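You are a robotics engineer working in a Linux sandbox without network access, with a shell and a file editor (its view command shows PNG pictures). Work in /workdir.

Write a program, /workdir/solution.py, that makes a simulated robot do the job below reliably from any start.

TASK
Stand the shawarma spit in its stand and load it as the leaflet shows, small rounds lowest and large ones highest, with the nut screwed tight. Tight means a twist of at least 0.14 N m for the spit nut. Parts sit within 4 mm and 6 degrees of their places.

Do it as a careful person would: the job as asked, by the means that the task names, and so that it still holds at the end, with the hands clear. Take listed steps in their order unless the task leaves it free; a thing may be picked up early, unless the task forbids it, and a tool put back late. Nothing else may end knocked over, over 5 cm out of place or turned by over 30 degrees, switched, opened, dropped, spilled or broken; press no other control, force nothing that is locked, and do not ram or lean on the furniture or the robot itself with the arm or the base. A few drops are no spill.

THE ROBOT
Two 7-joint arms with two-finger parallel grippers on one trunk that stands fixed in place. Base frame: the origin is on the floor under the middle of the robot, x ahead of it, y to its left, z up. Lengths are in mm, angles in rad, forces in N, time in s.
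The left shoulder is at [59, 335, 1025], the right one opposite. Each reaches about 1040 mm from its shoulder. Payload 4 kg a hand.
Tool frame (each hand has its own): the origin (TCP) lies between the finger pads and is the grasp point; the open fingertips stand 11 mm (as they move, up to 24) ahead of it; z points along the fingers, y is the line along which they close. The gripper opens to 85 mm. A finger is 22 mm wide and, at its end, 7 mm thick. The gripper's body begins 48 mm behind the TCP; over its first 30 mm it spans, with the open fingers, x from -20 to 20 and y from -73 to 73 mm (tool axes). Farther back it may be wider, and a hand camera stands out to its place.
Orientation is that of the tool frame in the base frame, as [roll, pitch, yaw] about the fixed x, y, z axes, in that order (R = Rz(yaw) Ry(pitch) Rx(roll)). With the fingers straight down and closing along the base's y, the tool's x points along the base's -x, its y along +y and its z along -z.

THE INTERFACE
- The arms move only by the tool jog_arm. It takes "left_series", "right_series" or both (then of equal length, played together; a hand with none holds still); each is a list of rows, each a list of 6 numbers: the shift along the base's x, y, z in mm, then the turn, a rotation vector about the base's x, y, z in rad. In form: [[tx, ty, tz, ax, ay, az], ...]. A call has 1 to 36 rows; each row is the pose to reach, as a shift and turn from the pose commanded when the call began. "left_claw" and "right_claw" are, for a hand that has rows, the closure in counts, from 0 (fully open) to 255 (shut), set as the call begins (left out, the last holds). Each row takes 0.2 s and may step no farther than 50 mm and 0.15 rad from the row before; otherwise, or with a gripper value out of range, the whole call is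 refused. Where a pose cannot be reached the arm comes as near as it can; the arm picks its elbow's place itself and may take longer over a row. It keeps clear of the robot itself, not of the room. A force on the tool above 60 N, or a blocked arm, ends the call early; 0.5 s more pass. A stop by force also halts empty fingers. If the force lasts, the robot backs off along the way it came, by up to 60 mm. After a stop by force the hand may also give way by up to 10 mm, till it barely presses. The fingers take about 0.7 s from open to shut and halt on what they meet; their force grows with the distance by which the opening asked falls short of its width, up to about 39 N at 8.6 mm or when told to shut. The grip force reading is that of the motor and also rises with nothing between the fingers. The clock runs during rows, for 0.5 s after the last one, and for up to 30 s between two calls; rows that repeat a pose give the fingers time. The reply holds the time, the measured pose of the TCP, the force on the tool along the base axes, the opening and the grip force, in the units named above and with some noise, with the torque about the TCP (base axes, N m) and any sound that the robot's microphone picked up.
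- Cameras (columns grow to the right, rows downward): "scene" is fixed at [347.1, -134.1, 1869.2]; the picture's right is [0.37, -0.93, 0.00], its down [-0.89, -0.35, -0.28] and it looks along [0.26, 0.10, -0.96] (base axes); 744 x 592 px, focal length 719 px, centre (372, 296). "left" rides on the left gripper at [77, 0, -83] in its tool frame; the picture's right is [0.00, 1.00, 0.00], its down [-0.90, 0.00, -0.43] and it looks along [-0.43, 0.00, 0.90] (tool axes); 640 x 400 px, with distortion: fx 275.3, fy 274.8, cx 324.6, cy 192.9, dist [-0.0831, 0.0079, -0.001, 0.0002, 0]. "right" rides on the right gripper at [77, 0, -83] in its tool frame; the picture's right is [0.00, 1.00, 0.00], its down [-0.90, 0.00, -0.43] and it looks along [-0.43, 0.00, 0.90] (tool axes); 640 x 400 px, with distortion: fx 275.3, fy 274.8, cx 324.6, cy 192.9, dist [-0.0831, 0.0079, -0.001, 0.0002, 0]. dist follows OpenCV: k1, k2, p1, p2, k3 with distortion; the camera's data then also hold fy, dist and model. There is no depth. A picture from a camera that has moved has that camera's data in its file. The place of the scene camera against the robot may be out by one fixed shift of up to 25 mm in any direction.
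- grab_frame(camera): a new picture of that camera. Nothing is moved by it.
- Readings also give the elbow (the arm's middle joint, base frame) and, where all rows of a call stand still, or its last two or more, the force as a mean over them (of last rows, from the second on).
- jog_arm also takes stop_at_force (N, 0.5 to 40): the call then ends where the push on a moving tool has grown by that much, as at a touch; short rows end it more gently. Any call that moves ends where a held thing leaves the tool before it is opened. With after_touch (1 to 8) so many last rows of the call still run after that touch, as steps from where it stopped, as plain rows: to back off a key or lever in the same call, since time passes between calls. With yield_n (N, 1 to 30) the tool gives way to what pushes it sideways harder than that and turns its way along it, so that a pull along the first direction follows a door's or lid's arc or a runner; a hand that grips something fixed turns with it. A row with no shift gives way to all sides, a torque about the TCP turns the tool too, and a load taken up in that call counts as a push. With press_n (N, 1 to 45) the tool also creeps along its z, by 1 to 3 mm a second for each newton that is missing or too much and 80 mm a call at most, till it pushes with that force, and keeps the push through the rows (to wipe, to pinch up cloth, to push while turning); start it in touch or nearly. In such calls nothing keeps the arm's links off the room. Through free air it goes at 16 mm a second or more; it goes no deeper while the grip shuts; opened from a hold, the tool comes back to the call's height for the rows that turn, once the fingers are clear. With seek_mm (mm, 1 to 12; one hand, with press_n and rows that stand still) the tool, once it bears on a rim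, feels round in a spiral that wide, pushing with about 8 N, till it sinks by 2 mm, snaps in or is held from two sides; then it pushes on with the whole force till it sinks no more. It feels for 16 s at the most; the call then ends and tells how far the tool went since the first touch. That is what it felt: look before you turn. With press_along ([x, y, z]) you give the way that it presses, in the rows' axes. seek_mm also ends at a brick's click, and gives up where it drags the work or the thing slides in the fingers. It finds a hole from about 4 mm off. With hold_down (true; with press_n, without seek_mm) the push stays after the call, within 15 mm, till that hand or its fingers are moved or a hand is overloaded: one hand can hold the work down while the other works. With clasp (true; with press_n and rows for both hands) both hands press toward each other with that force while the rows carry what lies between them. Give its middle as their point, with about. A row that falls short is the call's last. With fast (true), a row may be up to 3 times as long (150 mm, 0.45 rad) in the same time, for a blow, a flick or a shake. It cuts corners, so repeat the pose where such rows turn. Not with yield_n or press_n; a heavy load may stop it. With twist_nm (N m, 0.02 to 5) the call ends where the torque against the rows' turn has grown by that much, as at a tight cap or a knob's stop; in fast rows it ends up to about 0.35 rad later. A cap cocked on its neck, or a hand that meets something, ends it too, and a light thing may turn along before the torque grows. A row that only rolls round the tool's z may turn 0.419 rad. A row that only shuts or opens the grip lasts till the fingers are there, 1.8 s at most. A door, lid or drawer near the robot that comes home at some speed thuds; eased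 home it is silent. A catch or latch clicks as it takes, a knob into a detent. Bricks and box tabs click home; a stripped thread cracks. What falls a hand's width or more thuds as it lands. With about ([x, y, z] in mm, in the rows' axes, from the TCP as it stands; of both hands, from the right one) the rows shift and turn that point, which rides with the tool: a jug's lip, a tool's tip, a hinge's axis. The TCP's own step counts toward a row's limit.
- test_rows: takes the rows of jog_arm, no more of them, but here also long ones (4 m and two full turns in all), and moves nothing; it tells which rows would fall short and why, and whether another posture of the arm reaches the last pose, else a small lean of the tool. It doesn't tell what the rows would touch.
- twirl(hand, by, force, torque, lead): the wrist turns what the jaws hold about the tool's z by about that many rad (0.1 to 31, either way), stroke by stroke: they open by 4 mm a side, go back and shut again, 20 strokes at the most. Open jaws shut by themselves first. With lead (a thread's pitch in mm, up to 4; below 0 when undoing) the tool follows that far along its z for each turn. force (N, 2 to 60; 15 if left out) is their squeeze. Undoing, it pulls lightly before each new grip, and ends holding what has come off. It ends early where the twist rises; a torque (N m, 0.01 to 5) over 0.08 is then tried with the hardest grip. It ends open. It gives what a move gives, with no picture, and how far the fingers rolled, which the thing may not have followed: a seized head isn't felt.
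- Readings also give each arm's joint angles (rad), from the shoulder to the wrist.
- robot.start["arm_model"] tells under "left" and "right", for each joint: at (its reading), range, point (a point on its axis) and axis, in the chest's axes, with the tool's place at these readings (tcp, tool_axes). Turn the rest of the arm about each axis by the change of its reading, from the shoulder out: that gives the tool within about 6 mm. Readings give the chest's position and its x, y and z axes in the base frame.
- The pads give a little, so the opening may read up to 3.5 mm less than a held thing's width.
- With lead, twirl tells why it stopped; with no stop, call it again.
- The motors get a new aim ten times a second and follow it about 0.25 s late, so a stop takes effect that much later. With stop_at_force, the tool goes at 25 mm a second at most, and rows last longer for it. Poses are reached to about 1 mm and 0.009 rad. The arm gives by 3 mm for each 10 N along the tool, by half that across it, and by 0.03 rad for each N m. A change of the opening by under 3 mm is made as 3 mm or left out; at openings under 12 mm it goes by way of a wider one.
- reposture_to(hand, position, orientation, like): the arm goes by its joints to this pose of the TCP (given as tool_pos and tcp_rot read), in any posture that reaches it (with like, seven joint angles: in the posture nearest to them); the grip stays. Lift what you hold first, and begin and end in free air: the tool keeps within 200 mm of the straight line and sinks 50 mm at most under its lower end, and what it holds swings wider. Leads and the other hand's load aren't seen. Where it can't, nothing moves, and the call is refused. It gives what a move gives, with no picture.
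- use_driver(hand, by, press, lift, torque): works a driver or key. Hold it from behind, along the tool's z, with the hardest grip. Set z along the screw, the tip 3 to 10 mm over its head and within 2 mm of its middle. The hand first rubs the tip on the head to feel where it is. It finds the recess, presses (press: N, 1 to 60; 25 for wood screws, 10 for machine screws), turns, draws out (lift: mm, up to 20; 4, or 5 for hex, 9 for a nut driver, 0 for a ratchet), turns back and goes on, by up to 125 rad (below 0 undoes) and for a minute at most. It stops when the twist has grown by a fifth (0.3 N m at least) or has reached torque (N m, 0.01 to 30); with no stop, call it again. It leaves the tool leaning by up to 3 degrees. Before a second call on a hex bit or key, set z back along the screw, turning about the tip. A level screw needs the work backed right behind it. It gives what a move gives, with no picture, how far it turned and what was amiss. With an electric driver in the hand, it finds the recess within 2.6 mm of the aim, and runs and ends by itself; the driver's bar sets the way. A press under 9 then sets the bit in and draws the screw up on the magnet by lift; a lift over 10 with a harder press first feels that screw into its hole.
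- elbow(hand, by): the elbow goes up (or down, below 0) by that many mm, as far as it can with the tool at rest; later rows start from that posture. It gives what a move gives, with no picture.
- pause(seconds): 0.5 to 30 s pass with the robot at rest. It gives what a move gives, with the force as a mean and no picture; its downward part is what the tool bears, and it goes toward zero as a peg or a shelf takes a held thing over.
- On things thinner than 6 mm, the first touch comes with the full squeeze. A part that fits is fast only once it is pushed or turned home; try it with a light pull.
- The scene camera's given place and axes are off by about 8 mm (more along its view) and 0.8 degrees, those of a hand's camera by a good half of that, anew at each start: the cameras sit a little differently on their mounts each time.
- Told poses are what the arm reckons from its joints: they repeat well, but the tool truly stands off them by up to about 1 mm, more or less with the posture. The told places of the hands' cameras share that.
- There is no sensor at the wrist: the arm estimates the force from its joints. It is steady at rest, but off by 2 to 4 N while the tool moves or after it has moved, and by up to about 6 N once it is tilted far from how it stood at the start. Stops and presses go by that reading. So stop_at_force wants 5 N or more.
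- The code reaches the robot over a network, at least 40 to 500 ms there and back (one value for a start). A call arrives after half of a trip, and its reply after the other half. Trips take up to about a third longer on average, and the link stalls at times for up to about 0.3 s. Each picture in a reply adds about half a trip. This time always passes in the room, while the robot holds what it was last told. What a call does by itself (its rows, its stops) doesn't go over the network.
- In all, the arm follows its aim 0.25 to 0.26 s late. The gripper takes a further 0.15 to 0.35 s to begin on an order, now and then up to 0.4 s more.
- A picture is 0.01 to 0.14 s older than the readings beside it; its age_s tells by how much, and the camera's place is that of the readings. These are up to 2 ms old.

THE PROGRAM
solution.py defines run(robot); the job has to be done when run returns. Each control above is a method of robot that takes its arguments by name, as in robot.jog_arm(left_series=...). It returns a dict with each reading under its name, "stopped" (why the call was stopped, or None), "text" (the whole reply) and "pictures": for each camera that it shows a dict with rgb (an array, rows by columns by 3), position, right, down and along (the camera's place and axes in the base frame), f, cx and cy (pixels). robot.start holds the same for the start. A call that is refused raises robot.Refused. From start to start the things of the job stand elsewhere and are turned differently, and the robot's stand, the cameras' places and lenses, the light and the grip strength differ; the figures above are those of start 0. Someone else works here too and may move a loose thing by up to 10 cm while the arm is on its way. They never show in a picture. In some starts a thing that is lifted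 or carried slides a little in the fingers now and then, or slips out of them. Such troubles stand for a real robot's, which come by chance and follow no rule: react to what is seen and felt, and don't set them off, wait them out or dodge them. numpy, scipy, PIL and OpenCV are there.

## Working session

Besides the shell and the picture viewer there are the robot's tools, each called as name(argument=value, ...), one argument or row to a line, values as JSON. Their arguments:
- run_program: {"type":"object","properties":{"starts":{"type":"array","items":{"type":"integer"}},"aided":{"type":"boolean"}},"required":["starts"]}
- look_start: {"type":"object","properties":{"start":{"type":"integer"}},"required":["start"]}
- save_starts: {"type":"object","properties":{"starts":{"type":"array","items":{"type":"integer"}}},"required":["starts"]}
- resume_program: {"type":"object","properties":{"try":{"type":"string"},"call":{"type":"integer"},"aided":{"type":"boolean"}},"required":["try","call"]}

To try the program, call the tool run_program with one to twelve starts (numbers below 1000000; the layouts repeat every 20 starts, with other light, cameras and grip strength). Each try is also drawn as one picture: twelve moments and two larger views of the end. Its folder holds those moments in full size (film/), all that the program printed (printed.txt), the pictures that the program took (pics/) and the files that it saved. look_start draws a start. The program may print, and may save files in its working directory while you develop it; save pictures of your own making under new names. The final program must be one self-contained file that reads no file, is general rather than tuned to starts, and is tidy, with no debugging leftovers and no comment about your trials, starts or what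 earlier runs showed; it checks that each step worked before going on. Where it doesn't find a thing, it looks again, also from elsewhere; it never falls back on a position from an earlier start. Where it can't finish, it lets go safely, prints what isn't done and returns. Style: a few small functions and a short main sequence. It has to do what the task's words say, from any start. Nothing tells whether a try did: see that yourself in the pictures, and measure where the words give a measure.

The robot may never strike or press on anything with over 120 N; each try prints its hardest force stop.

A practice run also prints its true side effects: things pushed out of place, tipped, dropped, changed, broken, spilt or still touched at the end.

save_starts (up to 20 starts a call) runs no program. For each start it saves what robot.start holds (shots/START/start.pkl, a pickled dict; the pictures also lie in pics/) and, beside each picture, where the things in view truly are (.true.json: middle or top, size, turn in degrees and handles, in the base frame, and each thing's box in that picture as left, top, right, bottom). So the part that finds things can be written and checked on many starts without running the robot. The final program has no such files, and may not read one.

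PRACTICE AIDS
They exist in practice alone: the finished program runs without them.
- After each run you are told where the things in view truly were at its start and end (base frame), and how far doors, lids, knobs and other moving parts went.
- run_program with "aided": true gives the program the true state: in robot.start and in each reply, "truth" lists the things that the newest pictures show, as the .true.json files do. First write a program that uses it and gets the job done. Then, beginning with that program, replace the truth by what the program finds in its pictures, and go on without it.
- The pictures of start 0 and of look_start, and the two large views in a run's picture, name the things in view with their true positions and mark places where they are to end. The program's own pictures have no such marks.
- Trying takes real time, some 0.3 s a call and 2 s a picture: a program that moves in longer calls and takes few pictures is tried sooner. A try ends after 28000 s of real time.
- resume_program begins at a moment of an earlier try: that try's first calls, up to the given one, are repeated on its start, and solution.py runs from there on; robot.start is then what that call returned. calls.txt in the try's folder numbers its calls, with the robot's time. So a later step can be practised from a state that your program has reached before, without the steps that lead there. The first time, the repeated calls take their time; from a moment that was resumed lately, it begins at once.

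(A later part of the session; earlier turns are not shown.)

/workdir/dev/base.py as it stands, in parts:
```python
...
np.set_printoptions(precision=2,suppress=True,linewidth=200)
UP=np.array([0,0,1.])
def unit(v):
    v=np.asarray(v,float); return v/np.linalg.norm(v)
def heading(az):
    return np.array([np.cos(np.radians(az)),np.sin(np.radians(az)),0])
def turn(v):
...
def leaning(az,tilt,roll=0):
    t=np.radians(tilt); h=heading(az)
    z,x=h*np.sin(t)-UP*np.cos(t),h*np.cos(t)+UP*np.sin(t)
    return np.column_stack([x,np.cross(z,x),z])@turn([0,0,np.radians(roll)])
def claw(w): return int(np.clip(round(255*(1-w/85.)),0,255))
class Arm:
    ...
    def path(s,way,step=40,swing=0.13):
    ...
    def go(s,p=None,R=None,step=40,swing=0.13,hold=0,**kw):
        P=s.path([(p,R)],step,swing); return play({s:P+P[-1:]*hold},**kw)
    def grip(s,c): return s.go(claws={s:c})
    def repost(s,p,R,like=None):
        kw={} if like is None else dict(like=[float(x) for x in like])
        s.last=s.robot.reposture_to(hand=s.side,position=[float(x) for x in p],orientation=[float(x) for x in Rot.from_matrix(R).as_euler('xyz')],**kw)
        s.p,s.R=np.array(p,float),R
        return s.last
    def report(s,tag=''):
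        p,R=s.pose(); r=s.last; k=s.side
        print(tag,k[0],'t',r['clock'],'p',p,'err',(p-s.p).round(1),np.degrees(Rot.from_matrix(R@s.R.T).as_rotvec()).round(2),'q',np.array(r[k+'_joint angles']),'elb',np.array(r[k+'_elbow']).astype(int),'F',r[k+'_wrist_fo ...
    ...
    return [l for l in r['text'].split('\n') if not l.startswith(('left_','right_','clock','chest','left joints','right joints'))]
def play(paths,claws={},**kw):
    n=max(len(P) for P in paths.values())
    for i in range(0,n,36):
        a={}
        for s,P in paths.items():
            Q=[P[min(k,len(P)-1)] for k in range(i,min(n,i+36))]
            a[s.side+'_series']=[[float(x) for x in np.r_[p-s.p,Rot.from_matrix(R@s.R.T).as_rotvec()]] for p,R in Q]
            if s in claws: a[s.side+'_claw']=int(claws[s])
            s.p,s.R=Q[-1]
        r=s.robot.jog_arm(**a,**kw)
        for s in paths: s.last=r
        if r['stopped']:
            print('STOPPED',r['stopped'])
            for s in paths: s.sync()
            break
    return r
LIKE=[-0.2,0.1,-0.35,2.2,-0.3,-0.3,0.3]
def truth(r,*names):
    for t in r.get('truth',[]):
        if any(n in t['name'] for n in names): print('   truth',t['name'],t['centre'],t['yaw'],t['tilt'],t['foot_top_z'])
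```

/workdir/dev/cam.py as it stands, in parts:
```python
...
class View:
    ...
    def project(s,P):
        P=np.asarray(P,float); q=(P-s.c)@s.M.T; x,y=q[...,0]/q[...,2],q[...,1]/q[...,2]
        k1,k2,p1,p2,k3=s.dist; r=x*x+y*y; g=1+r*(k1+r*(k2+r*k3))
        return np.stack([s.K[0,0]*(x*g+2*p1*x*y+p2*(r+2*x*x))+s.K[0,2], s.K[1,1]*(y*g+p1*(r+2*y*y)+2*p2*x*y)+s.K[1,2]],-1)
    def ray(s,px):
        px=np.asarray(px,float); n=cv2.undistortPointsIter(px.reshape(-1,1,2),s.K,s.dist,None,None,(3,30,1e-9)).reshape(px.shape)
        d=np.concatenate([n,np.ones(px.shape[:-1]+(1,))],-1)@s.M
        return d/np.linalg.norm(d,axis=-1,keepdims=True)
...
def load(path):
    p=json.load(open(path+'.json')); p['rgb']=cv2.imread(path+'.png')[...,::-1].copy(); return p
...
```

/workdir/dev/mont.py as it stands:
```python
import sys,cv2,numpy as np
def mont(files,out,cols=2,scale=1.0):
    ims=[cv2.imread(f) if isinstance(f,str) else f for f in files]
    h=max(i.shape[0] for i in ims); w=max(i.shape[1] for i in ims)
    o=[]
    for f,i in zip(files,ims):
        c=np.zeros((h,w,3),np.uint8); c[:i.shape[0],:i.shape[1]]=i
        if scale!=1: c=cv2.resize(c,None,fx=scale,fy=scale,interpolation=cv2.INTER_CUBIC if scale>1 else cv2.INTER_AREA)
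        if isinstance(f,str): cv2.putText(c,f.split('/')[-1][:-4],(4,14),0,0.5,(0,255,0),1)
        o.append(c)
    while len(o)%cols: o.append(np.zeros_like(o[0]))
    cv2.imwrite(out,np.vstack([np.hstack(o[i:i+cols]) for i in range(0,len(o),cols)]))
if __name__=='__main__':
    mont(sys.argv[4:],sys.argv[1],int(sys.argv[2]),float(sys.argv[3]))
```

```bash
cd /workdir; ls runs; cat runs/003*/printed.txt
```

```text
002_start0
003_start0
003_start18
home l t 16.6 p [ 519.8  300.2 1100.2] err [-0.2  0.2  0.2] [ 0.15 -0.25 -0.1 ] q [ 0.63 -0.19  0.61  2.36  0.65 -0.12 -0.47] elb [   3  379 1439] F [2.5, -0.2, 0.0] M [0.05, 0.4, 0.04] w 85.2 0.0 []
home r t 24.2 p [ 520.  -300.2 1099.8] err [ 0.  -0.2 -0.2] [ 0.13  0.03 -0.2 ] q [ 0.64 -0.19  0.62  2.36  0.65 -0.12 -0.48] elb [   3 -380 1438] F [-2.1, -0.6, -0.3] M [0.13, -0.27, -0.31] w 85.2 0.1 []
cal l t 26.1 p [ 559.7  260.5 1079.6] err [-0.3  0.5 -0.4] [ 0.24 -0.07  0.2 ] q [ 0.96  0.02  1.09  2.29  1.21 -0.45 -0.94] elb [  76  322 1445] F [1.5, -0.4, 0.5] M [0.04, 0.45, -0.04] w 85.2 0.0 []
cal r t 26.1 p [ 560.1 -259.4 1079.3] err [ 0.1  0.6 -0.7] [-0.02  0.19 -0.04] q [ 0.96  0.03  1.1   2.29  1.23 -0.45 -0.96] elb [  76 -320 1445] F [-3.7, -0.4, 0.5] M [-0.05, -0.19, -0.41] w 85.2 0.0 []
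cal l t 29.7 p [ 559.9  260.3 1079.5] err [-0.1  0.3 -0.5] [-0.03  0.23 -0.02] q [ 0.89  0.03  1.03  2.29  1.24 -0.45 -2.02] elb [  77  323 1445] F [1.1, 0.4, 1.0] M [0.23, 0.55, -0.11] w 85.2 0.0 []
cal r t 29.7 p [ 560.4 -260.5 1079.5] err [ 0.4 -0.5 -0.5] [-0.12  0.24  0.08] q [ 0.89  0.03  1.03  2.29  1.25 -0.45 -2.02] elb [  76 -322 1445] F [-4.0, -0.5, 0.4] M [-0.03, -0.01, -0.5] w 85.2 0.1 []
cal l t 35.2 p [ 560.2  259.7 1079.4] err [ 0.2 -0.3 -0.6] [ 0.16 -0.1   0.03] q [ 0.86  0.02  0.99  2.29  1.21 -0.45  0.11] elb [  77  323 1445] F [2.5, -0.7, 1.1] M [0.15, 0.54, 0.06] w 85.2 0.1 []
cal r t 35.2 p [ 559.8 -260.1 1079.4] err [-0.2 -0.1 -0.6] [0.06 0.12 0.18] q [ 0.86  0.03  0.99  2.29  1.23 -0.46  0.09] elb [  77 -323 1445] F [-2.1, 0.2, 2.0] M [-0.11, 0.23, -0.41] w 85.2 0.0 []
cal l t 39.3 p [ 639.9  300.3 1060.1] err [-0.1  0.3  0.1] [ 0.12 -0.08 -0.28] q [ 0.69  0.57  1.22  1.47  2.25 -1.2  -1.12] elb [ 244  191 1376] F [-0.5, 1.3, 0.7] M [-0.17, 0.16, 0.04] w 85.2 0.0 []
cal r t 39.3 p [ 639.4 -299.3 1060.7] err [-0.6  0.7  0.7] [0.26 0.15 0.17] q [ 0.68  0.57  1.22  1.47  2.25 -1.21 -1.13] elb [ 246 -191 1376] F [-2.6, -1.9, -0.4] M [0.22, -0.23, -0.3] w 85.2 0.1 []
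cal l t 43.1 p [600.  330.  999.6] err [ 0.   0.  -0.4] [-0.05 -0.12 -0.1 ] q [ 0.87  0.56  1.42  1.94  1.89 -0.91 -1.84] elb [ 217  161 1377] F [1.5, -1.5, 2.2] M [0.36, 0.65, 0.12] w 85.2 0.0 []
cal r t 43.1 p [ 599.6 -329.2 1000.7] err [-0.4  0.8  0.7] [-0.16 -0.04 -0.26] q [ 0.88  0.56  1.43  1.94  1.9  -0.9  -1.86] elb [ 214 -159 1377] F [-2.4, -0.6, 1.2] M [0.03, -0.19, -0.19] w 85.2 0.2 []
cal l t 46.5 p [546.9 310.3 967.2] err [26.9 10.3 17.2] [ 3.49 12.84  3.09] q [ 0.48  0.52  1.02  2.53  0.95 -1.2  -0.59] elb [ 253  238 1387] F [2.4, -0.1, 1.1] M [0.06, 0.56, -0.06] w 85.2 0.0 ['left hand out of reach, approached as far as the arm can: row 5 (row 5: joint 4 at its end (1 is at the shoulder); short by 17.0 mm and 0.122 rad)', 'right hand out of reach, approached as far as the arm can: row 5 (row 5: joint 4 at its end (1 is at the shoulder); short by 17.0 mm and 0.122 rad)']
cal r t 46.5 p [ 546.3 -310.   967.6] err [ 26.3 -10.   17.6] [-3.54 12.76 -3.14] q [ 0.47  0.51  1.    2.53  0.94 -1.2  -0.58] elb [ 251 -241 1389] F [-2.4, -0.5, 1.8] M [-0.02, 0.21, -0.44] w 85.2 0.0 ['left hand out of reach, approached as far as the arm can: row 5 (row 5: joint 4 at its end (1 is at the shoulder); short by 17.0 mm and 0.122 rad)', 'right hand out of reach, approached as far as the arm can: row 5 (row 5: joint 4 at its end (1 is at the shoulder); short by 17.0 mm and 0.122 rad)']
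cal l t 49.8 p [546.8 310.  966.8] err [26.8 10.  16.8] [-1.7  12.08 -6.25] q [ 0.33  0.38  0.87  2.26  1.5  -0.96 -1.87] elb [ 216  285 1413] F [1.6, -0.4, 1.0] M [0.1, 0.54, -0.05] w 85.2 0.1 []
cal r t 49.8 p [ 546.5 -309.9  967.1] err [26.5 -9.9 17.1] [ 2.09 12.21  6.27] q [ 0.31  0.38  0.85  2.26  1.5  -0.95 -1.88] elb [ 215 -288 1414] F [-2.9, -1.5, 0.2] M [0.11, -0.15, -0.31] w 85.2 0.0 []
 l t 56.8 p [560.6 247.5 932.2] err [20.6 37.5 32.2] [-6.59 26.41  6.56] q [-0.73  0.91 -0.92  2.53  0.08 -1.06  0.45] elb [ 299  555 1288] F [2.0, -0.3, 0.1] M [0.2, 0.46, -0.12] w 85.2 0.0 ['left hand out of reach, approached as far as the arm can: row 6 (row 6: joint 4 at its end (1 is at the shoulder); short by 5.0 mm and 0.052 rad)']
 l t 59.1 p [638.3 210.4 932. ] err [20.6 37.  32. ] [-6.67 26.51  6.56] q [-0.58  0.92 -0.91  2.29 -0.02 -0.92  0.45] elb [ 331  519 1284] F [0.6, 1.0, 1.0] M [0.19, 0.47, -0.01] w 85.2 0.0 []
grip l t 61.7 p [638.7 210.  932.4] err [21.  36.6 32.4] [-6.7  26.38  6.34] q [-0.58  0.92 -0.91  2.29 -0.02 -0.91  0.45] elb [ 332  520 1284] F [1.0, 0.2, -0.2] M [0.05, 0.47, -0.01] w 0.0 31.2 []
lift l t 64.4 p [638.4 210.4 982.4] err [20.7 37.  32.4] [-6.66 26.39  6.39] q [-0.64  0.77 -0.99  2.26 -0.1  -0.77  0.42] elb [ 287  510 1330] F [1.7, -1.5, -1.0] M [0.1, 0.31, 0.02] w 0.0 31.1 []
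   truth shawarma spit [633.0, 162.0, 877.0] -90.0 5 [745.0, 1009.0]
   truth spit nut [649.0, 280.0, 747.0] -127.0 0 [740.0, 755.0]
STOPPED stopped in row 4 (left hand): the force on the tool passed its limit at 74 N (the readings are from after the stop); the commanded pose is now the measured one
over l t 68.1 p [656.5 170.3 981. ] err [0. 0. 0.] [0. 0. 0.] q [-0.46  0.76 -0.93  2.2  -0.23 -0.81  0.44] elb [ 314  466 1332] F [-1.3, 4.1, 0.8] M [0.01, 0.4, -0.18] w 0.0 0.0 ['stops so far: 1, the hardest at 74 N', 'stopped in row 4 (left hand): the force on the tool passed its limit at 74 N (the readings are from after the stop); the commanded pose is now the measured one']
   truth shawarma spit [633.0, 162.0, 877.0] -90.0 5 [745.0, 1009.0]
   truth spit nut [649.0, 280.0, 747.0] -127.0 0 [740.0, 755.0]
STOPPED stopped in row 3 (left hand): the force on the tool changed by as much as was asked; the commanded pose now lies on the row's line, as far along as the tool got
in l t 70.0 p [655.7 170.8 977.7] err [0. 0. 0.] [0. 0. 0.] q [-0.46  0.78 -0.92  2.2  -0.22 -0.83  0.43] elb [ 317  466 1328] F [-2.8, 2.5, 0.2] M [0.01, 0.43, -0.16] w 0.0 0.1 ['stops so far: 1, the hardest at 74 N', "stopped in row 3 (left hand): the force on the tool changed by as much as was asked; the commanded pose now lies on the row's line, as far along as the tool got"]
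   truth shawarma spit [633.0, 162.0, 877.0] -90.0 5 [745.0, 1009.0]
   truth spit nut [649.0, 280.0, 747.0] -127.0 0 [740.0, 755.0]
in l t 72.8 p [654.9 172.2 962. ] err [-0.8  1.4  4.3] [-0.17  0.18 -0.15] q [-0.45  0.82 -0.9   2.22 -0.19 -0.87  0.43] elb [ 330  469 1316] F [-5.7, 6.4, 8.7] M [0.0, 0.84, -0.21] w 0.0 0.1 ['stops so far: 1, the hardest at 74 N']
   truth shawarma spit [633.0, 162.0, 877.0] -90.0 5 [745.0, 1009.0]
   truth spit nut [649.0, 280.0, 747.0] -127.0 0 [740.0, 755.0]
pull l t 74.6 p [654.8 172.3 961.6] err [-0.9  1.5  0.9] [ 0.04  0.31 -0.09] q [-0.45  0.81 -0.9   2.21 -0.19 -0.87  0.43] elb [ 329  467 1317] F [-4.4, 5.4, 3.5] M [0.1, 0.73, -0.16] w 0.0 0.1 ['stops so far: 1, the hardest at 74 N']
pull l t 76.0 p [654.7 172.3 961.6] err [-1.   1.5 -2.1] [0.2  0.49 0.03] q [-0.45  0.81 -0.9   2.21 -0.2  -0.86  0.43] elb [ 328  467 1318] F [-3.3, 4.7, -1.4] M [0.21, 0.64, -0.14] w 0.0 0.0 ['stops so far: 1, the hardest at 74 N']
   truth shawarma spit [633.0, 162.0, 877.0] -90.0 5 [745.0, 1009.0]
   truth spit nut [649.0, 280.0, 747.0] -127.0 0 [740.0, 755.0]
in l t 78.8 p [653.7 172.8 948.9] err [-2.   2.   5.2] [-0.16  0.07 -0.08] q [-0.44  0.85 -0.88  2.23 -0.15 -0.91  0.43] elb [ 341  471 1304] F [-6.2, 5.7, 9.7] M [0.08, 0.56, -0.06] w 0.0 0.0 ['stops so far: 1, the hardest at 74 N']
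open 200 l t 80.7 p [655.  180.8 947. ] err [-0.7 10.   3.3] [-0.3   0.14 -0.  ] q [-0.46  0.86 -0.88  2.23 -0.14 -0.91  0.42] elb [ 339  476 1303] F [0.2, 8.8, -1.1] M [0.15, 0.51, -0.07] w 16.8 0.1 ['stops so far: 1, the hardest at 74 N']
open 180 l t 82.6 p [656.  184.1 945.9] err [ 0.3 13.3  2.2] [-0.21  0.05  0.1 ] q [-0.47  0.86 -0.88  2.23 -0.12 -0.9   0.42] elb [ 339  480 1302] F [1.7, 3.1, -0.3] M [0.26, 0.55, 0.14] w 24.0 0.1 ['stops so far: 1, the hardest at 74 N']
open 160 l t 84.4 p [656.6 187.3 944.8] err [ 0.9 16.5  1.1] [-0.16  0.07  0.2 ] q [-0.47  0.87 -0.88  2.23 -0.12 -0.9   0.42] elb [ 338  482 1301] F [2.3, 1.7, 0.3] M [0.3, 0.62, 0.21] w 30.8 0.1 ['stops so far: 1, the hardest at 74 N']
open 120 l t 86.3 p [657.4 193.2 942.9] err [ 1.7 22.4 -0.8] [-0.05 -0.02  0.47] q [-0.48  0.87 -0.87  2.23 -0.11 -0.9   0.42] elb [ 338  485 1300] F [1.8, 6.9, -2.3] M [0.2, 0.42, -0.12] w 44.4 0.1 ['stops so far: 1, the hardest at 74 N']
open 60 l t 88.3 p [659.5 201.3 939.8] err [ 3.8 30.5 -3.9] [ 0.12 -0.02  0.78] q [-0.5   0.88 -0.87  2.23 -0.09 -0.9   0.42] elb [ 338  490 1297] F [2.3, 9.8, -2.9] M [0.19, 0.44, -0.09] w 63.6 0.0 ['stops so far: 1, the hardest at 74 N']
open 0 l t 90.8 p [660.7 208.5 937.1] err [ 5.  37.7 -6.6] [ 0.25 -0.34  0.6 ] q [-0.52  0.89 -0.86  2.23 -0.06 -0.9   0.42] elb [ 336  497 1293] F [3.0, 7.3, -1.8] M [0.16, 0.56, -0.22] w 84.0 0.0 ['stops so far: 1, the hardest at 74 N']
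 l t 92.3 p [ 602.1  194.5 1014.2] err [ 0.8 -1.7  0.5] [0.24 0.26 0.27] q [-0.61  0.59 -1.01  2.34 -0.21 -0.77  0.34] elb [ 245  468 1377] F [1.5, -2.1, 0.0] M [0.15, 0.51, 0.17] w 85.2 0.0 ['stops so far: 1, the hardest at 74 N']
   truth shawarma spit [617.0, 162.0, 877.0] -90.0 5 [745.0, 1009.0]
   truth spit nut [649.0, 280.0, 747.0] -127.0 0 [740.0, 755.0]
home l t 14.0 p [ 519.8  299.7 1100.1] err [-0.2 -0.3  0.1] [0.02 0.18 0.07] q [ 0.63 -0.19  0.61  2.35  0.65 -0.11 -0.48] elb [   3  380 1438] F [-2.5, 0.5, -1.0] M [-0.16, -0.16, -0.39] w 85.3 0.1 []
home r t 21.9 p [ 520.1 -300.5 1099.5] err [ 0.1 -0.5 -0.5] [0.15 0.1  0.02] q [ 0.65 -0.19  0.63  2.36  0.67 -0.12 -0.5 ] elb [   4 -381 1439] F [1.4, 2.7, 2.1] M [-0.12, 0.24, -0.46] w 85.3 0.0 []
cal l t 23.3 p [ 559.8  260.2 1080. ] err [-0.2  0.2  0. ] [ 0.16  0.14 -0.1 ] q [ 0.96  0.03  1.09  2.29  1.24 -0.46 -0.97] elb [  77  322 1445] F [-4.0, 0.8, -1.3] M [-0.29, -0.31, -0.11] w 85.3 0.1 []
cal r t 23.3 p [ 560.2 -259.5 1080.4] err [0.2 0.5 0.4] [-0.13 -0.1  -0.28] q [ 0.95  0.02  1.07  2.29  1.22 -0.44 -0.95] elb [  75 -323 1445] F [0.2, -0.7, 1.1] M [0.15, 0.08, -0.18] w 85.3 0.1 []
cal l t 26.1 p [ 560.2  259.8 1079.8] err [ 0.2 -0.2 -0.2] [-0.02 -0.04 -0.23] q [ 0.89  0.03  1.03  2.29  1.23 -0.46 -2.  ] elb [  78  322 1445] F [-3.2, 2.1, -1.0] M [-0.36, -0.15, -0.36] w 85.3 0.1 []
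cal r t 26.1 p [ 560.3 -259.6 1080.3] err [0.3 0.4 0.3] [-0.05 -0.15  0.03] q [ 0.88  0.02  1.01  2.29  1.22 -0.45 -1.99] elb [  76 -322 1444] F [-0.6, 0.9, 1.1] M [-0.03, -0.07, -0.22] w 85.3 0.0 []
cal l t 30.6 p [ 559.7  259.8 1079.8] err [-0.3 -0.2 -0.2] [ 0.16 -0.    0.1 ] q [ 0.86  0.02  0.99  2.29  1.21 -0.45  0.1 ] elb [  76  324 1445] F [-3.7, 0.7, -0.9] M [-0.34, -0.28, -0.19] w 85.3 0.1 []
cal r t 30.6 p [ 560.1 -260.5 1079.8] err [ 0.1 -0.5 -0.2] [-0.16 -0.    0.13] q [ 0.84  0.02  0.97  2.29  1.23 -0.45  0.09] elb [  76 -324 1444] F [-0.7, 1.7, 1.3] M [0.1, 0.04, -0.28] w 85.3 0.0 []
cal l t 33.3 p [ 640.   300.6 1059.9] err [ 0.   0.6 -0.1] [-0.14  0.16  0.12] q [ 0.68  0.57  1.22  1.47  2.25 -1.21 -1.13] elb [ 246  190 1374] F [-2.5, 0.2, -0.6] M [-0.18, -0.31, -0.1] w 85.3 0.0 []
cal r t 33.3 p [ 640.2 -299.9 1059.5] err [ 0.2  0.1 -0.5] [0.01 0.07 0.03] q [ 0.68  0.56  1.21  1.47  2.26 -1.2  -1.13] elb [ 244 -192 1377] F [-1.5, 1.7, -0.1] M [-0.09, -0.14, -0.2] w 85.3 0.0 []
cal l t 36.2 p [599.5 329.8 999.4] err [-0.5 -0.2 -0.6] [-0.07  0.01  0.04] q [ 0.87  0.57  1.43  1.94  1.89 -0.91 -1.85] elb [ 216  159 1375] F [-2.0, 0.5, 0.4] M [-0.13, -0.19, -0.17] w 85.3 0.1 []
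cal r t 36.2 p [ 599.8 -330.  1000.1] err [-0.2  0.   0.1] [ 0.04  0.23 -0.04] q [ 0.87  0.56  1.42  1.94  1.9  -0.9  -1.86] elb [ 216 -161 1377] F [0.5, 1.0, 1.5] M [-0.03, 0.17, -0.24] w 85.3 0.1 []
cal l t 38.7 p [546.9 310.4 967.1] err [26.9 10.4 17.1] [ 3.62 12.92  3.36] q [ 0.49  0.52  1.02  2.53  0.94 -1.2  -0.59] elb [ 252  237 1387] F [-2.2, 2.2, -1.5] M [-0.29, -0.12, -0.47] w 85.3 0.1 ['left hand out of reach, approached as far as the arm can: row 5 (row 5: joint 4 at its end (1 is at the shoulder); short by 17.0 mm and 0.122 rad)', 'right hand out of reach, approached as far as the arm can: row 5 (row 5: joint 4 at its end (1 is at the shoulder); short by 17.0 mm and 0.122 rad)']
cal r t 38.7 p [ 546.7 -310.2  966.9] err [ 26.7 -10.2  16.9] [-3.33 12.77 -3.28] q [ 0.48  0.52  1.02  2.53  0.94 -1.21 -0.59] elb [ 254 -237 1387] F [0.0, 1.8, 1.1] M [-0.01, 0.08, -0.37] w 85.3 0.1 ['left hand out of reach, approached as far as the arm can: row 5 (row 5: joint 4 at its end (1 is at the shoulder); short by 17.0 mm and 0.122 rad)', 'right hand out of reach, approached as far as the arm can: row 5 (row 5: joint 4 at its end (1 is at the shoulder); short by 17.0 mm and 0.122 rad)']
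cal l t 41.0 p [547.1 309.9 966.7] err [27.1  9.9 16.7] [-1.91 11.96 -6.56] q [ 0.32  0.39  0.86  2.26  1.5  -0.97 -1.87] elb [ 218  285 1412] F [-2.0, 0.9, -0.8] M [-0.23, -0.26, -0.14] w 85.3 0.1 []
cal r t 41.0 p [ 546.5 -310.   966.7] err [ 26.5 -10.   16.7] [ 1.78 12.17  6.26] q [ 0.33  0.38  0.86  2.26  1.5  -0.96 -1.88] elb [ 214 -286 1413] F [-1.0, 1.3, 0.9] M [0.06, 0.05, -0.24] w 85.3 0.0 []
 l t 47.0 p [561.  246.4 931.8] err [21.  36.4 31.8] [-6.49 26.61  6.28] q [-0.74  0.91 -0.93  2.53  0.07 -1.05  0.46] elb [ 298  558 1287] F [-2.6, 2.0, -1.6] M [-0.37, -0.21, -0.46] w 85.3 0.0 ['left hand out of reach, approached as far as the arm can: row 6 (row 6: joint 4 at its end (1 is at the shoulder); short by 5.0 mm and 0.052 rad)']
 l t 48.8 p [638.7 210.4 931.6] err [21.  37.  31.6] [-6.54 26.71  6.17] q [-0.59  0.92 -0.92  2.29 -0.03 -0.9   0.46] elb [ 330  522 1282] F [-6.2, 3.1, -1.5] M [-0.46, -0.3, -0.35] w 85.5 0.0 []
grip l t 50.7 p [638.9 209.6 932.4] err [21.2 36.2 32.4] [-6.66 26.57  6.56] q [-0.58  0.92 -0.92  2.29 -0.03 -0.92  0.46] elb [ 332  520 1283] F [-4.4, 1.6, -1.8] M [-0.5, -0.38, -0.3] w 0.0 18.3 []
lift l t 52.9 p [638.9 210.5 982.4] err [21.2 37.1 32.4] [-6.66 26.57  6.56] q [-0.64  0.76 -0.98  2.26 -0.1  -0.76  0.41] elb [ 286  507 1331] F [-2.7, 1.4, -2.5] M [-0.36, -0.34, -0.45] w 0.0 18.8 []
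   truth shawarma spit [633.0, 162.0, 877.0] -90.0 5 [745.0, 1009.0]
   truth spit nut [619.0, 277.0, 747.0] -72.0 0 [740.0, 755.0]
STOPPED stopped in row 4 (left hand): the force on the tool passed its limit at 98 N (the readings are from after the stop); the commanded pose is now the measured one
over l t 55.3 p [656.9 170.8 981.3] err [0. 0. 0.] [0. 0. 0.] q [-0.48  0.77 -0.94  2.2  -0.21 -0.8   0.43] elb [ 313  471 1330] F [-3.5, 4.2, -0.4] M [-0.37, -0.17, -0.5] w 0.0 1.2 ['stops so far: 1, the hardest at 98 N', 'stopped in row 4 (left hand): the force on the tool passed its limit at 98 N (the readings are from after the stop); the commanded pose is now the measured one']
   truth shawarma spit [633.0, 162.0, 877.0] -90.0 5 [745.0, 1009.0]
   truth spit nut [619.0, 277.0, 747.0] -72.0 0 [740.0, 755.0]
STOPPED stopped in row 3 (left hand): the force on the tool changed by as much as was asked; the commanded pose now lies on the row's line, as far along as the tool got
in l t 56.6 p [657.2 170.5 981.6] err [0. 0. 0.] [0. 0. 0.] q [-0.46  0.77 -0.92  2.2  -0.23 -0.82  0.43] elb [ 315  464 1332] F [-6.7, 3.2, 0.1] M [-0.4, -0.26, -0.34] w 0.0 0.2 ['stops so far: 1, the hardest at 98 N', "stopped in row 3 (left hand): the force on the tool changed by as much as was asked; the commanded pose now lies on the row's line, as far along as the tool got"]
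   truth shawarma spit [633.0, 162.0, 877.0] -90.0 5 [745.0, 1009.0]
   truth spit nut [619.0, 277.0, 747.0] -72.0 0 [740.0, 755.0]
in l t 58.8 p [655.7 172.2 966.8] err [-1.5  1.7  5.2] [-0.24 -0.51 -0.02] q [-0.45  0.81 -0.9   2.22 -0.18 -0.88  0.43] elb [ 329  469 1317] F [-9.9, 6.9, 10.5] M [-0.38, 0.1, -0.51] w 0.0 0.1 ['stops so far: 1, the hardest at 98 N']
   truth shawarma spit [633.0, 162.0, 877.0] -90.0 5 [745.0, 1009.0]
   truth spit nut [619.0, 277.0, 747.0] -72.0 0 [740.0, 755.0]
pull l t 60.1 p [655.3 172.1 963.7] err [-1.9  1.6 -0.9] [-0.08 -0.09  0.02] q [-0.45  0.82 -0.9   2.22 -0.18 -0.88  0.43] elb [ 329  467 1316] F [-9.7, 6.3, 2.2] M [-0.32, -0.12, -0.34] w 0.0 0.1 ['stops so far: 1, the hardest at 98 N']
pull l t 61.3 p [655.2 172.1 963.8] err [-2.   1.6 -3.8] [ 0.05  0.02 -0.07] q [-0.45  0.81 -0.9   2.22 -0.19 -0.87  0.43] elb [ 329  467 1317] F [-8.7, 5.7, -2.0] M [-0.21, -0.17, -0.32] w 0.0 0.1 ['stops so far: 1, the hardest at 98 N']
   truth shawarma spit [633.0, 162.0, 877.0] -90.0 5 [745.0, 1009.0]
   truth spit nut [619.0, 277.0, 747.0] -72.0 0 [740.0, 755.0]
STOPPED stopped in row 7 (left hand): the force on the tool changed by as much as was asked; the commanded pose now lies on the row's line, as far along as the tool got
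in l t 63.5 p [654.5 172.7 955.5] err [0. 0. 0.] [0. 0. 0.] q [-0.44  0.83 -0.89  2.22 -0.17 -0.9   0.42] elb [ 335  468 1311] F [-8.9, 5.2, -1.5] M [-0.34, -0.27, -0.41] w 0.0 0.0 ['stops so far: 1, the hardest at 98 N', "stopped in row 7 (left hand): the force on the tool changed by as much as was asked; the commanded pose now lies on the row's line, as far along as the tool got"]
open 200 l t 65.2 p [655.9 180.2 953.7] err [ 1.4  7.5 -1.8] [0.05 0.02 0.27] q [-0.45  0.84 -0.88  2.23 -0.15 -0.9   0.42] elb [ 335  473 1310] F [-4.4, 9.1, -2.4] M [-0.24, -0.31, -0.32] w 16.0 0.0 ['stops so far: 1, the hardest at 98 N']
open 180 l t 67.2 p [656.4 183.9 952.4] err [ 1.9 11.2 -3.1] [ 0.06 -0.1   0.22] q [-0.46  0.84 -0.88  2.23 -0.14 -0.89  0.41] elb [ 333  474 1309] F [-4.0, 3.3, -2.7] M [-0.21, -0.42, -0.09] w 23.7 0.0 ['stops so far: 1, the hardest at 98 N']
open 160 l t 68.8 p [656.9 186.9 951.6] err [ 2.4 14.2 -3.9] [ 0.06 -0.1   0.22] q [-0.47  0.84 -0.88  2.23 -0.13 -0.89  0.41] elb [ 333  478 1308] F [-3.9, 2.8, -2.2] M [-0.26, -0.34, -0.1] w 30.4 0.2 ['stops so far: 1, the hardest at 98 N']
open 120 l t 70.0 p [658.2 192.5 949.9] err [ 3.7 19.8 -5.6] [ 0.18 -0.12  0.6 ] q [-0.48  0.85 -0.87  2.23 -0.13 -0.89  0.41] elb [ 334  480 1307] F [-2.8, 9.8, -4.6] M [-0.35, -0.44, -0.25] w 43.3 0.0 ['stops so far: 1, the hardest at 98 N']
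open 60 l t 71.6 p [659.8 200.4 946.6] err [ 5.3 27.7 -8.9] [ 0.38 -0.3   0.85] q [-0.5   0.86 -0.87  2.23 -0.1  -0.9   0.41] elb [ 334  485 1304] F [-2.1, 10.9, -5.8] M [-0.37, -0.5, -0.33] w 62.4 0.1 ['stops so far: 1, the hardest at 98 N']
open 0 l t 73.6 p [661.2 208.4 943.7] err [  6.7  35.7 -11.8] [ 0.58 -0.41  0.99] q [-0.51  0.87 -0.86  2.23 -0.08 -0.9   0.41] elb [ 333  491 1301] F [-2.4, 8.5, -4.3] M [-0.27, -0.34, -0.29] w 83.2 0.1 ['stops so far: 1, the hardest at 98 N']
 l t 74.9 p [ 602.9  194.1 1026.8] err [ 2.8 -4.   1.3] [0.36 0.06 0.31] q [-0.62  0.56 -1.02  2.33 -0.23 -0.73  0.33] elb [ 232  464 1385] F [-3.6, 0.8, -1.1] M [-0.36, -0.32, -0.27] w 85.5 0.1 ['stops so far: 1, the hardest at 98 N']
   truth shawarma spit [617.0, 162.0, 877.0] -90.0 5 [745.0, 1009.0]
   truth spit nut [619.0, 277.0, 747.0] -72.0 0 [740.0, 755.0]
```

```bash
cd /workdir; ls runs/003_start0/pics | grep png | tr '\n' ' '; cat > dev/t3.py <<'EOF'
import sys,glob,copy,itertools,time; sys.path.insert(0,'dev')
from cam import *
from scipy.optimize import least_squares
np.set_printoptions(precision=2,suppress=True,linewidth=200)
def feats(v):
    g=cv2.cvtColor(v.rgb,cv2.COLOR_RGB2GRAY)
    k,d=cv2.SIFT_create(1500,contrastThreshold=0.015,enable_precise_upscale=True).detectAndCompute(g,None)
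    return v.ray(np.array([p.pt for p in k]))@v.M.T, d
def pose(v,x): return v.c+x[:3]@v.M, Rot.from_rotvec(x[3:]).as_matrix().T@v.M
def gap(a,b,ra,rb,xa,xb):
    (ca,Ma),(cb,Mb)=pose(a,xa),pose(b,xb); da,db=ra@Ma,rb@Mb
    n=np.cross(da,db); nn=np.sum(n*n,1)+1e-12; t=cb-ca
    sa=np.sum(np.cross(t,db)*n,1)/nn; sb=np.sum(np.cross(t,da)*n,1)/nn
    return (n@t)/np.sqrt(nn)/np.hypot(sa,sb)*275, ca+da*sa[:,None], np.minimum(sa,sb), np.sqrt(nn)
for run in sys.argv[1:]:
    fs=[f[:-4] for f in sorted(glob.glob(run+'/pics/*t.png')) if not f.split('/')[-1].startswith('000')][:14]
    V=[View(load(f)) for f in fs]; S=[int(f.endswith('right')) for f in fs]
    t=time.time(); F=[feats(v) for v in V]; pairs=[]; z=np.zeros(6)
    for i,j in itertools.combinations(range(len(V)),2):
        m=np.array([(a.queryIdx,a.trainIdx) for a,b in cv2.BFMatcher().knnMatch(F[i][1],F[j][1],2) if a.distance<0.7*b.distance])
        if len(m)==0: continue
        ra,rb=F[i][0][m[:,0]],F[j][0][m[:,1]]
        e,X,s,n=gap(V[i],V[j],ra,rb,z,z); ok=(abs(e)<10)&(s>150)&(s<900)&(n>0.04)
        if ok.sum()>3: pairs.append((i,j,ra[ok],rb[ok]))
    for mode in ('all','own'):
        PP=[p for p in pairs if mode=='all' or S[p[0]]==S[p[1]]]
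        def f(x):
            x=x.reshape(2,6)
            return np.concatenate([gap(V[i],V[j],ra,rb,x[S[i]],x[S[j]])[0] for i,j,ra,rb in PP])
        x=np.zeros(12)
        for sc in (2,0.3): x=least_squares(f,x,loss='cauchy',f_scale=sc,x_scale=np.tile([1,1,1,.003,.003,.003],2)).x
        r=f(x); X=x.reshape(2,6)
        zz=np.concatenate([gap(V[i],V[j],ra,rb,X[S[i]],X[S[j]])[1][:,2] for i,j,ra,rb in PP]); zz=zz[(abs(zz-740)<6)&(abs(r)<.7)]
        print(run,mode,len(r),'med',np.median(abs(f(x*0))).round(2),np.median(abs(r)).round(2),X[:,:3].ravel(),np.degrees(X[:,3:]).ravel(),len(zz),np.median(zz).round(1),round(time.time()-t,1))
EOF
python3 dev/t3.py runs/003_start0 runs/003_start18; F=$(ls runs/003_start0/pics/*t.png | grep -v 000_ | head -12); python3 dev/mont.py v/a.png 4 0.6 $F
```

```text
000_left.png 000_right.png 000_scene.png 007_scene.png 009_left.png 010_right.png 013_left.png 014_right.png 017_left.png 018_right.png 020_left.png 021_right.png 024_left.png 025_right.png 027_left.png 028_right.png 031_left.png 032_right.png 035_left.png 037_left.png 039_left.png 042_right.png 046_right.png 048_right.png 050_right.png 054_right.png 066_left.png runs/003_start0 all 4691 med 0.73 0.15 [ 0.44  0.41 -0.07  3.25 -2.83 -2.23] [-0.15  0.11 -0.29 -0.15  0.01  0.11] 87 742.6 2.7
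runs/003_start0 own 3550 med 0.67 0.15 [ 0.35  0.44 -0.06  3.45 -2.93 -2.28] [-0.14  0.12 -0.31 -0.16 -0.02  0.11] 78 742.7 3.3
runs/003_start18 all 3248 med 1.76 0.19 [ 1.92 -3.24  3.27  4.83 -4.01  2.95] [ 0.27  0.76  0.1   0.56  0.01 -0.18] 68 741.4 2.3
runs/003_start18 own 2749 med 1.71 0.17 [ 1.46 -2.82  2.9   4.33 -4.25  3.29] [ 0.36  0.84 -0.1   0.53  0.06 -0.21] 65 741.1 2.9
```

View /workdir/v/a.png

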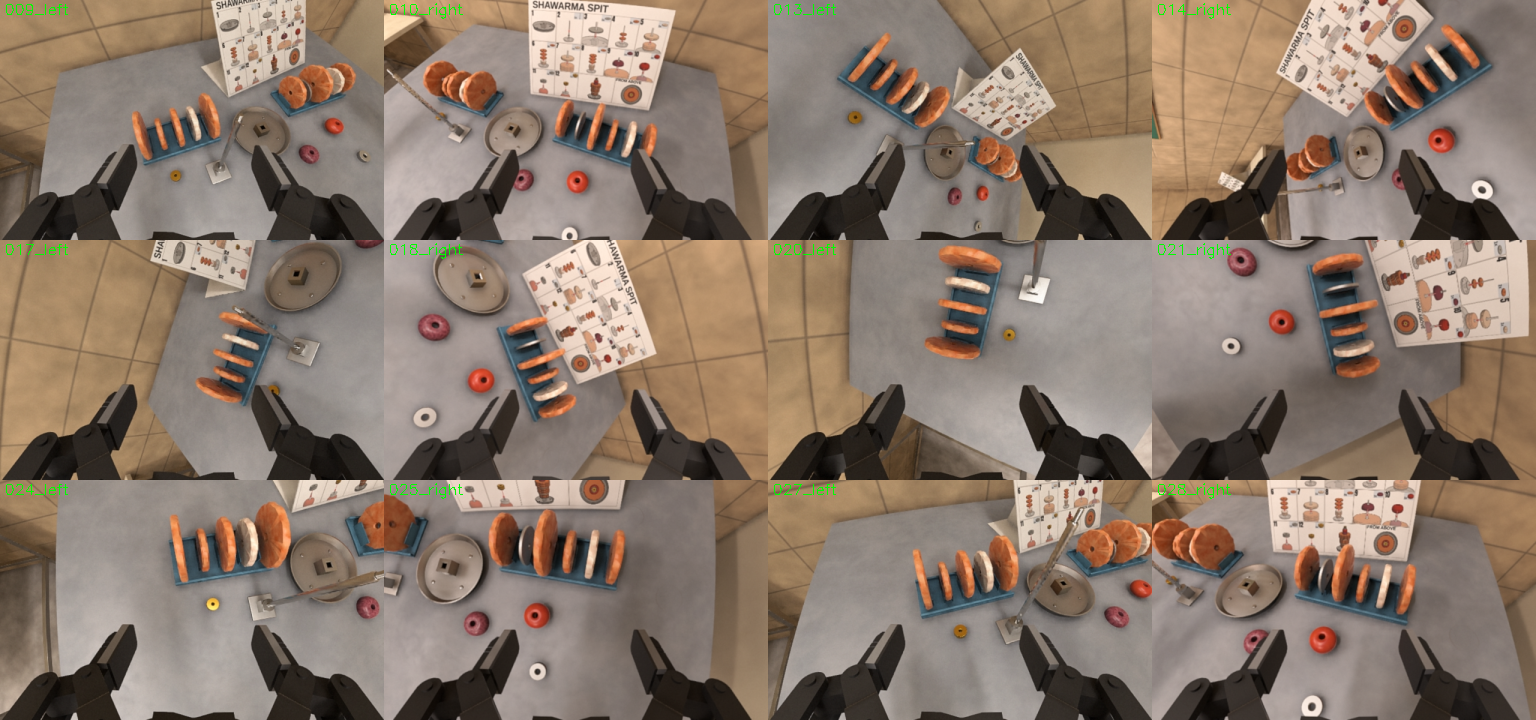

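```bash
cd /workdir; cat > dev/t4.py <<'EOF'
import sys,glob; sys.path.insert(0,'dev')
from cam import *
cal={('003_start0','left'):([0.44,0.41,-0.07],[-0.15,0.11,-0.29]),('003_start0','right'):([3.25,-2.83,-2.23],[-0.15,0.01,0.11]),('003_start18','left'):([1.92,-3.24,3.27],[0.27,0.76,0.1]),('003_start18','right'):([4.83,-4.01,2.95],[0.56,0.01,-0.18])}
out=[]
for (run,side),(t,w) in cal.items():
    f=[f[:-4] for f in sorted(glob.glob(f'runs/{run}/pics/*{side}.png'))][5]
    v=View(load(f)); s,c=0.4298,0.9029
    M=np.array([[0,1,0],[-c,0,-s],[-s,0,c]]); v.c=np.array([77,0,-83.])+np.array(t)@M; v.M=Rot.from_rotvec(np.radians(w)).as_matrix().T@M
    im=cv2.resize((255*(v.rgb[...,::-1]/255.)**0.6).astype(np.uint8),None,fx=6,fy=6,interpolation=cv2.INTER_CUBIC)
    for x in (-11,11):
        for y in (-42.6,42.6,-49.6,49.6):
            for z in (11,-26.5):
                p=(v.project([x,y,z])+.5)*6; cv2.circle(im,tuple(p.astype(int)),3,(0,255,0),-1)
    out.append(np.hstack([im[235*6:345*6,150*6:245*6],im[235*6:345*6,400*6:495*6]]))
cv2.imwrite('v/a.png',cv2.resize(np.vstack([np.hstack(out[:2]),np.hstack(out[2:])]),None,fx=.7,fy=.7,interpolation=cv2.INTER_AREA))
import pickle
d=pickle.load(open('shots/0/start.pkl','rb'))
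for k in ('left','right'):
    R=Rot.from_euler('xyz',d[k+'_tcp_rot']).as_matrix(); p=d['pictures'][k]; print(R.T@(p['position']-d[k+'_tool_pos']),R.T@p['along'])
EOF
python3 dev/t4.py
```

```text
[ 77.19963085   0.77778286 -82.8988664 ] [-4.30300458e-01 -7.92707589e-04  9.02699882e-01]
[ 77.49970843   0.86471414 -83.59872884] [-4.29400372e-01 -6.13240522e-04  9.03100169e-01]
```

View /workdir/v/a.png

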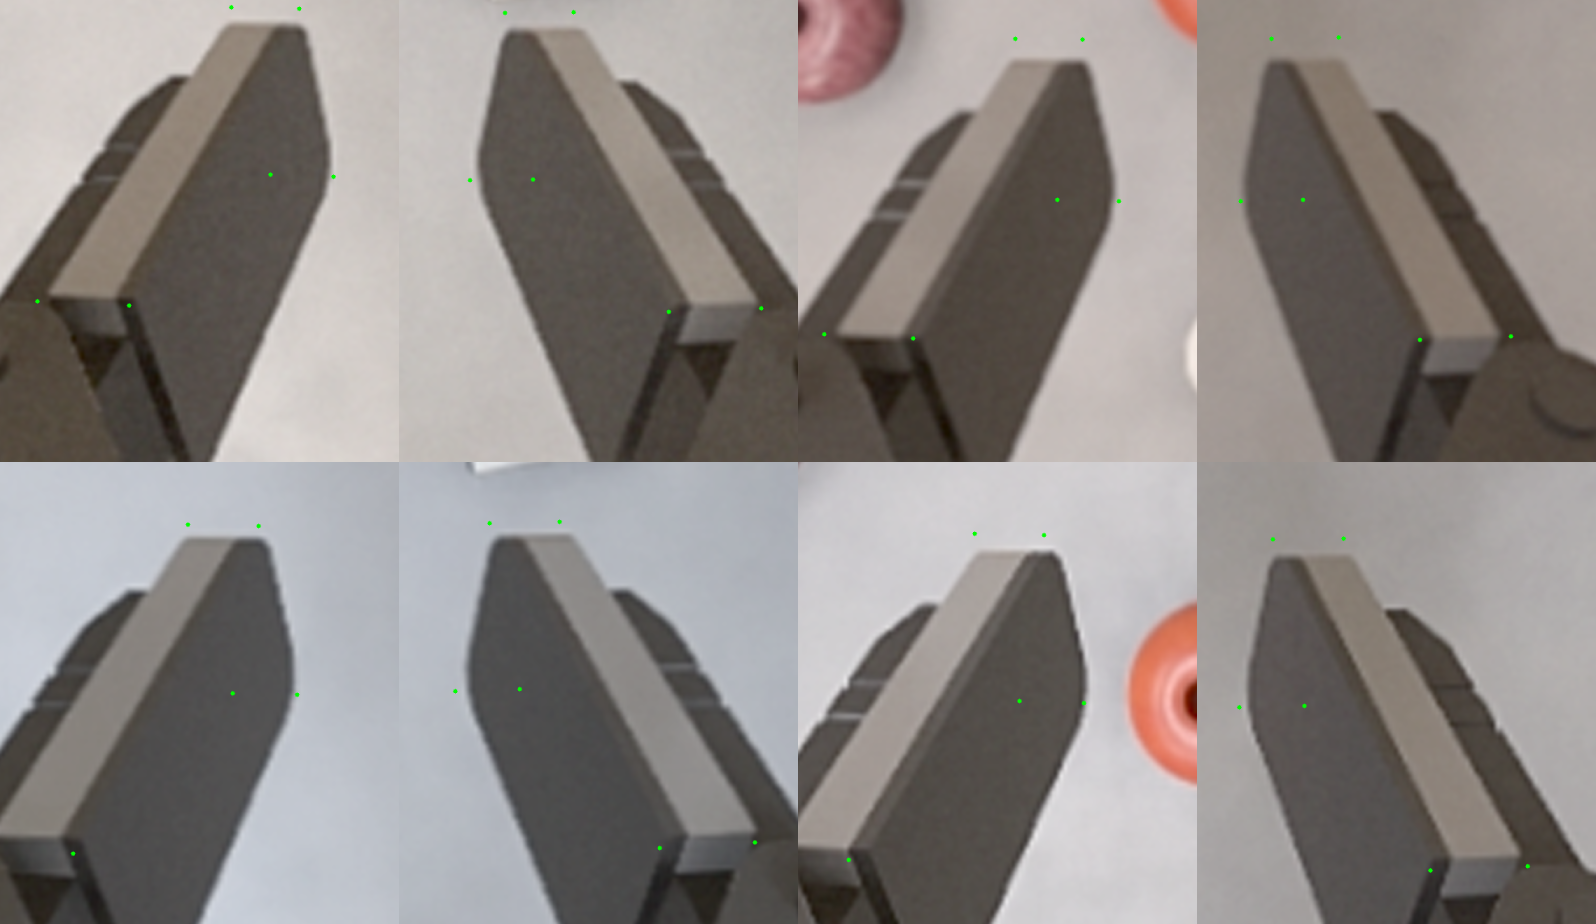

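```bash
cd /workdir; python3 - <<'EOF'
s=open('dev/base.py').read()
s=s.replace("UP=np.array([0,0,1.])","""UP=np.array([0,0,1.])
_f=[]
def log(*a):
    if not _f: _f.append(open('log.txt','w'))
    print(*a,file=_f[0],flush=True)""")
a=s.index("    def report"); b=s.index("def play")
s=s[:a]+'''    def report(s,tag='',q=False):
        p,R=s.pose(); r=s.last; k=s.side
        log(tag,k[0],r['clock'],p,'e',(p-s.p).round(1),'F',r[k+'_wrist_force'],'M',r[k+'_moment'],'w',r[k+'_gripper_width'],r[k+'_grasp_force'],*((np.array(r[k+'_joint angles']),np.array(r[k+'_elbow']).astype(int)) if q else ()), *extra(r))
def extra(r):
    return [l[:150] for l in r['text'].split('\\n') if not l.startswith(('left_','right_','clock','chest','left joints','right joints','stops so','stopped in'))]
'''+s[b:]
s=s.replace("""        if r['stopped']:
            print('STOPPED',r['stopped'])""","""        if r['stopped'] or 'out of reach' in r['text']:
            log('STOPPED',(r['stopped'] or 'reach')[:90])""")
s=s.replace("print('   truth'","log('   truth'")
open('dev/base.py','w').write(s)
EOF
cat > dev/e3.py <<'EOF'
def run(robot):
    L,R=Arm(robot,'left'),Arm(robot,'right'); both=(L,R)
    play({a:a.path([([380,a.sg*330,1150],None)]) for a in both})
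    for a in both:
        a.repost([580,a.sg*270,1080],leaning(-a.sg*15,65),LIKE); a.report('home',1)
    def shot(a):
        r=robot.grab_frame(camera=a.side); pc=r['pictures'][a.side]; p,Q=a.pose(); log('  cam',Q.T@(pc['position']-p),Q.T@pc['along']*100); return r
    play({L:L.path([([600,120,1120],leaning(-45,80,90))]),R:R.path([([540,-10,1100],leaning(45,90))])})
    L.report('',1);R.report('',1)
    for w in (85,28,14):
        L.grip(claw(w)); L.report(); shot(R)
    L.go(None,leaning(-45,80,0),claws={L:0}); shot(R)
    Q=leaning(-25,55)
    play({L:L.path([([570,200,1080],Q),([625,170,850]-Q[:,2]*70,Q)]),R:R.path([([540,-170,1080],None),([600,-140,880],leaning(50,70))])})
    L.report('',1); R.report('',1); shot(L)
    L.go([625,170,850]-Q[:,2]*8,step=20); L.report(); shot(L)
    L.grip(255); L.report('grip'); shot(L)
    L.go(L.p+[0,0,50],step=8,stop_at_force=25); L.report('lift'); truth(shot(R),'sha')
    L.go(L.p+[60,-170,0],step=30); L.report('over',1); truth(shot(R),'sha')
    L.go(L.p-[0,0,60],step=5,stop_at_force=8); L.report('in'); truth(shot(R),'sha')
    L.go(L.p-[0,0,20],step=3,stop_at_force=25); L.report('in'); truth(shot(R),'sha')
    L.go(L.p+[0,0,3],step=1); L.report('pull')
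    L.go(L.p+[0,0,3],step=1); L.report('pull')
    L.go(L.p+[0,0,3],step=1); L.report('pull');truth(shot(R),'sha')
    L.go(L.p-[0,0,20],step=3,stop_at_force=15); L.report('in')
    p=L.p
    for d in (1,2,4):
        L.go(p+Q[:,1]*d); L.report('side')
    L.go(p)
    L.grip(0)
    L.go(L.p-Q[:,2]*60+[0,0,70]); L.report();truth(shot(L),'sha')
EOF
cat dev/base.py dev/e3.py > solution.py
```

```text
(no output)
```

run_program(
  starts=[0],
  aided=true,
)

```text
start 0: the program ran to its end; ended at 75 s after 38 calls; force stops 0; side effects: none; picture: runs/004_start0/film.png
truly, at the start (base frame, mm): shawarma spit middle [625.0, 170.0, 877.0], turned -90.0 degrees; foot plate middle [760.0, -194.0, 787.0], turned 90.0 degrees; small chicken round middle [760.0, 286.0, 789.0], turned 90.0 degrees; small chicken round middle [760.0, -286.0, 789.0], turned 90.0 degrees; fat round middle [760.0, 194.0, 794.0], turned 90.0 degrees; medium chicken round middle [760.0, 240.0, 799.0], turned 180.0 degrees; medium chicken round middle [760.0, -148.0, 799.0], turned 180.0 degrees; medium chicken round middle [760.0, -378.0, 799.0], turned 180.0 degrees; fat round middle [760.0, -332.0, 794.0], turned 90.0 degrees; large chicken round middle [760.0, 332.0, 809.0], turned 90.0 degrees; large chicken round middle [760.0, 148.0, 809.0], turned 90.0 degrees; large chicken round middle [760.0, -240.0, 809.0], turned 90.0 degrees; onion half middle [574.0, -99.0, 750.0], turned -108.0 degrees; cored tomato middle [618.0, -237.0, 757.0], turned -105.0 degrees; top collar middle [501.0, -261.0, 746.0], turned -92.0 degrees; spit nut middle [649.0, 280.0, 747.0], turned -127.0 degrees
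truly, at the end (base frame, mm): shawarma spit middle [808.0, -27.0, 763.0], turned -104.0 degrees; foot plate middle [760.0, -194.0, 787.0], turned 90.0 degrees; small chicken round middle [760.0, 286.0, 789.0], turned 90.0 degrees; small chicken round middle [760.0, -286.0, 789.0], turned 90.0 degrees; fat round middle [760.0, 194.0, 794.0], turned 90.0 degrees; medium chicken round middle [760.0, 240.0, 799.0], turned 180.0 degrees; medium chicken round middle [760.0, -148.0, 799.0], turned 180.0 degrees; medium chicken round middle [760.0, -378.0, 799.0], turned 180.0 degrees; fat round middle [760.0, -332.0, 794.0], turned 90.0 degrees; large chicken round middle [760.0, 332.0, 809.0], turned 90.0 degrees; large chicken round middle [760.0, 148.0, 809.0], turned 90.0 degrees; large chicken round middle [760.0, -240.0, 809.0], turned 90.0 degrees; onion half middle [574.0, -99.0, 750.0], turned -108.0 degrees; cored tomato middle [618.0, -237.0, 757.0], turned -105.0 degrees; top collar middle [501.0, -261.0, 746.0], turned -92.0 degrees; spit nut middle [649.0, 280.0, 747.0], turned -127.0 degrees
```

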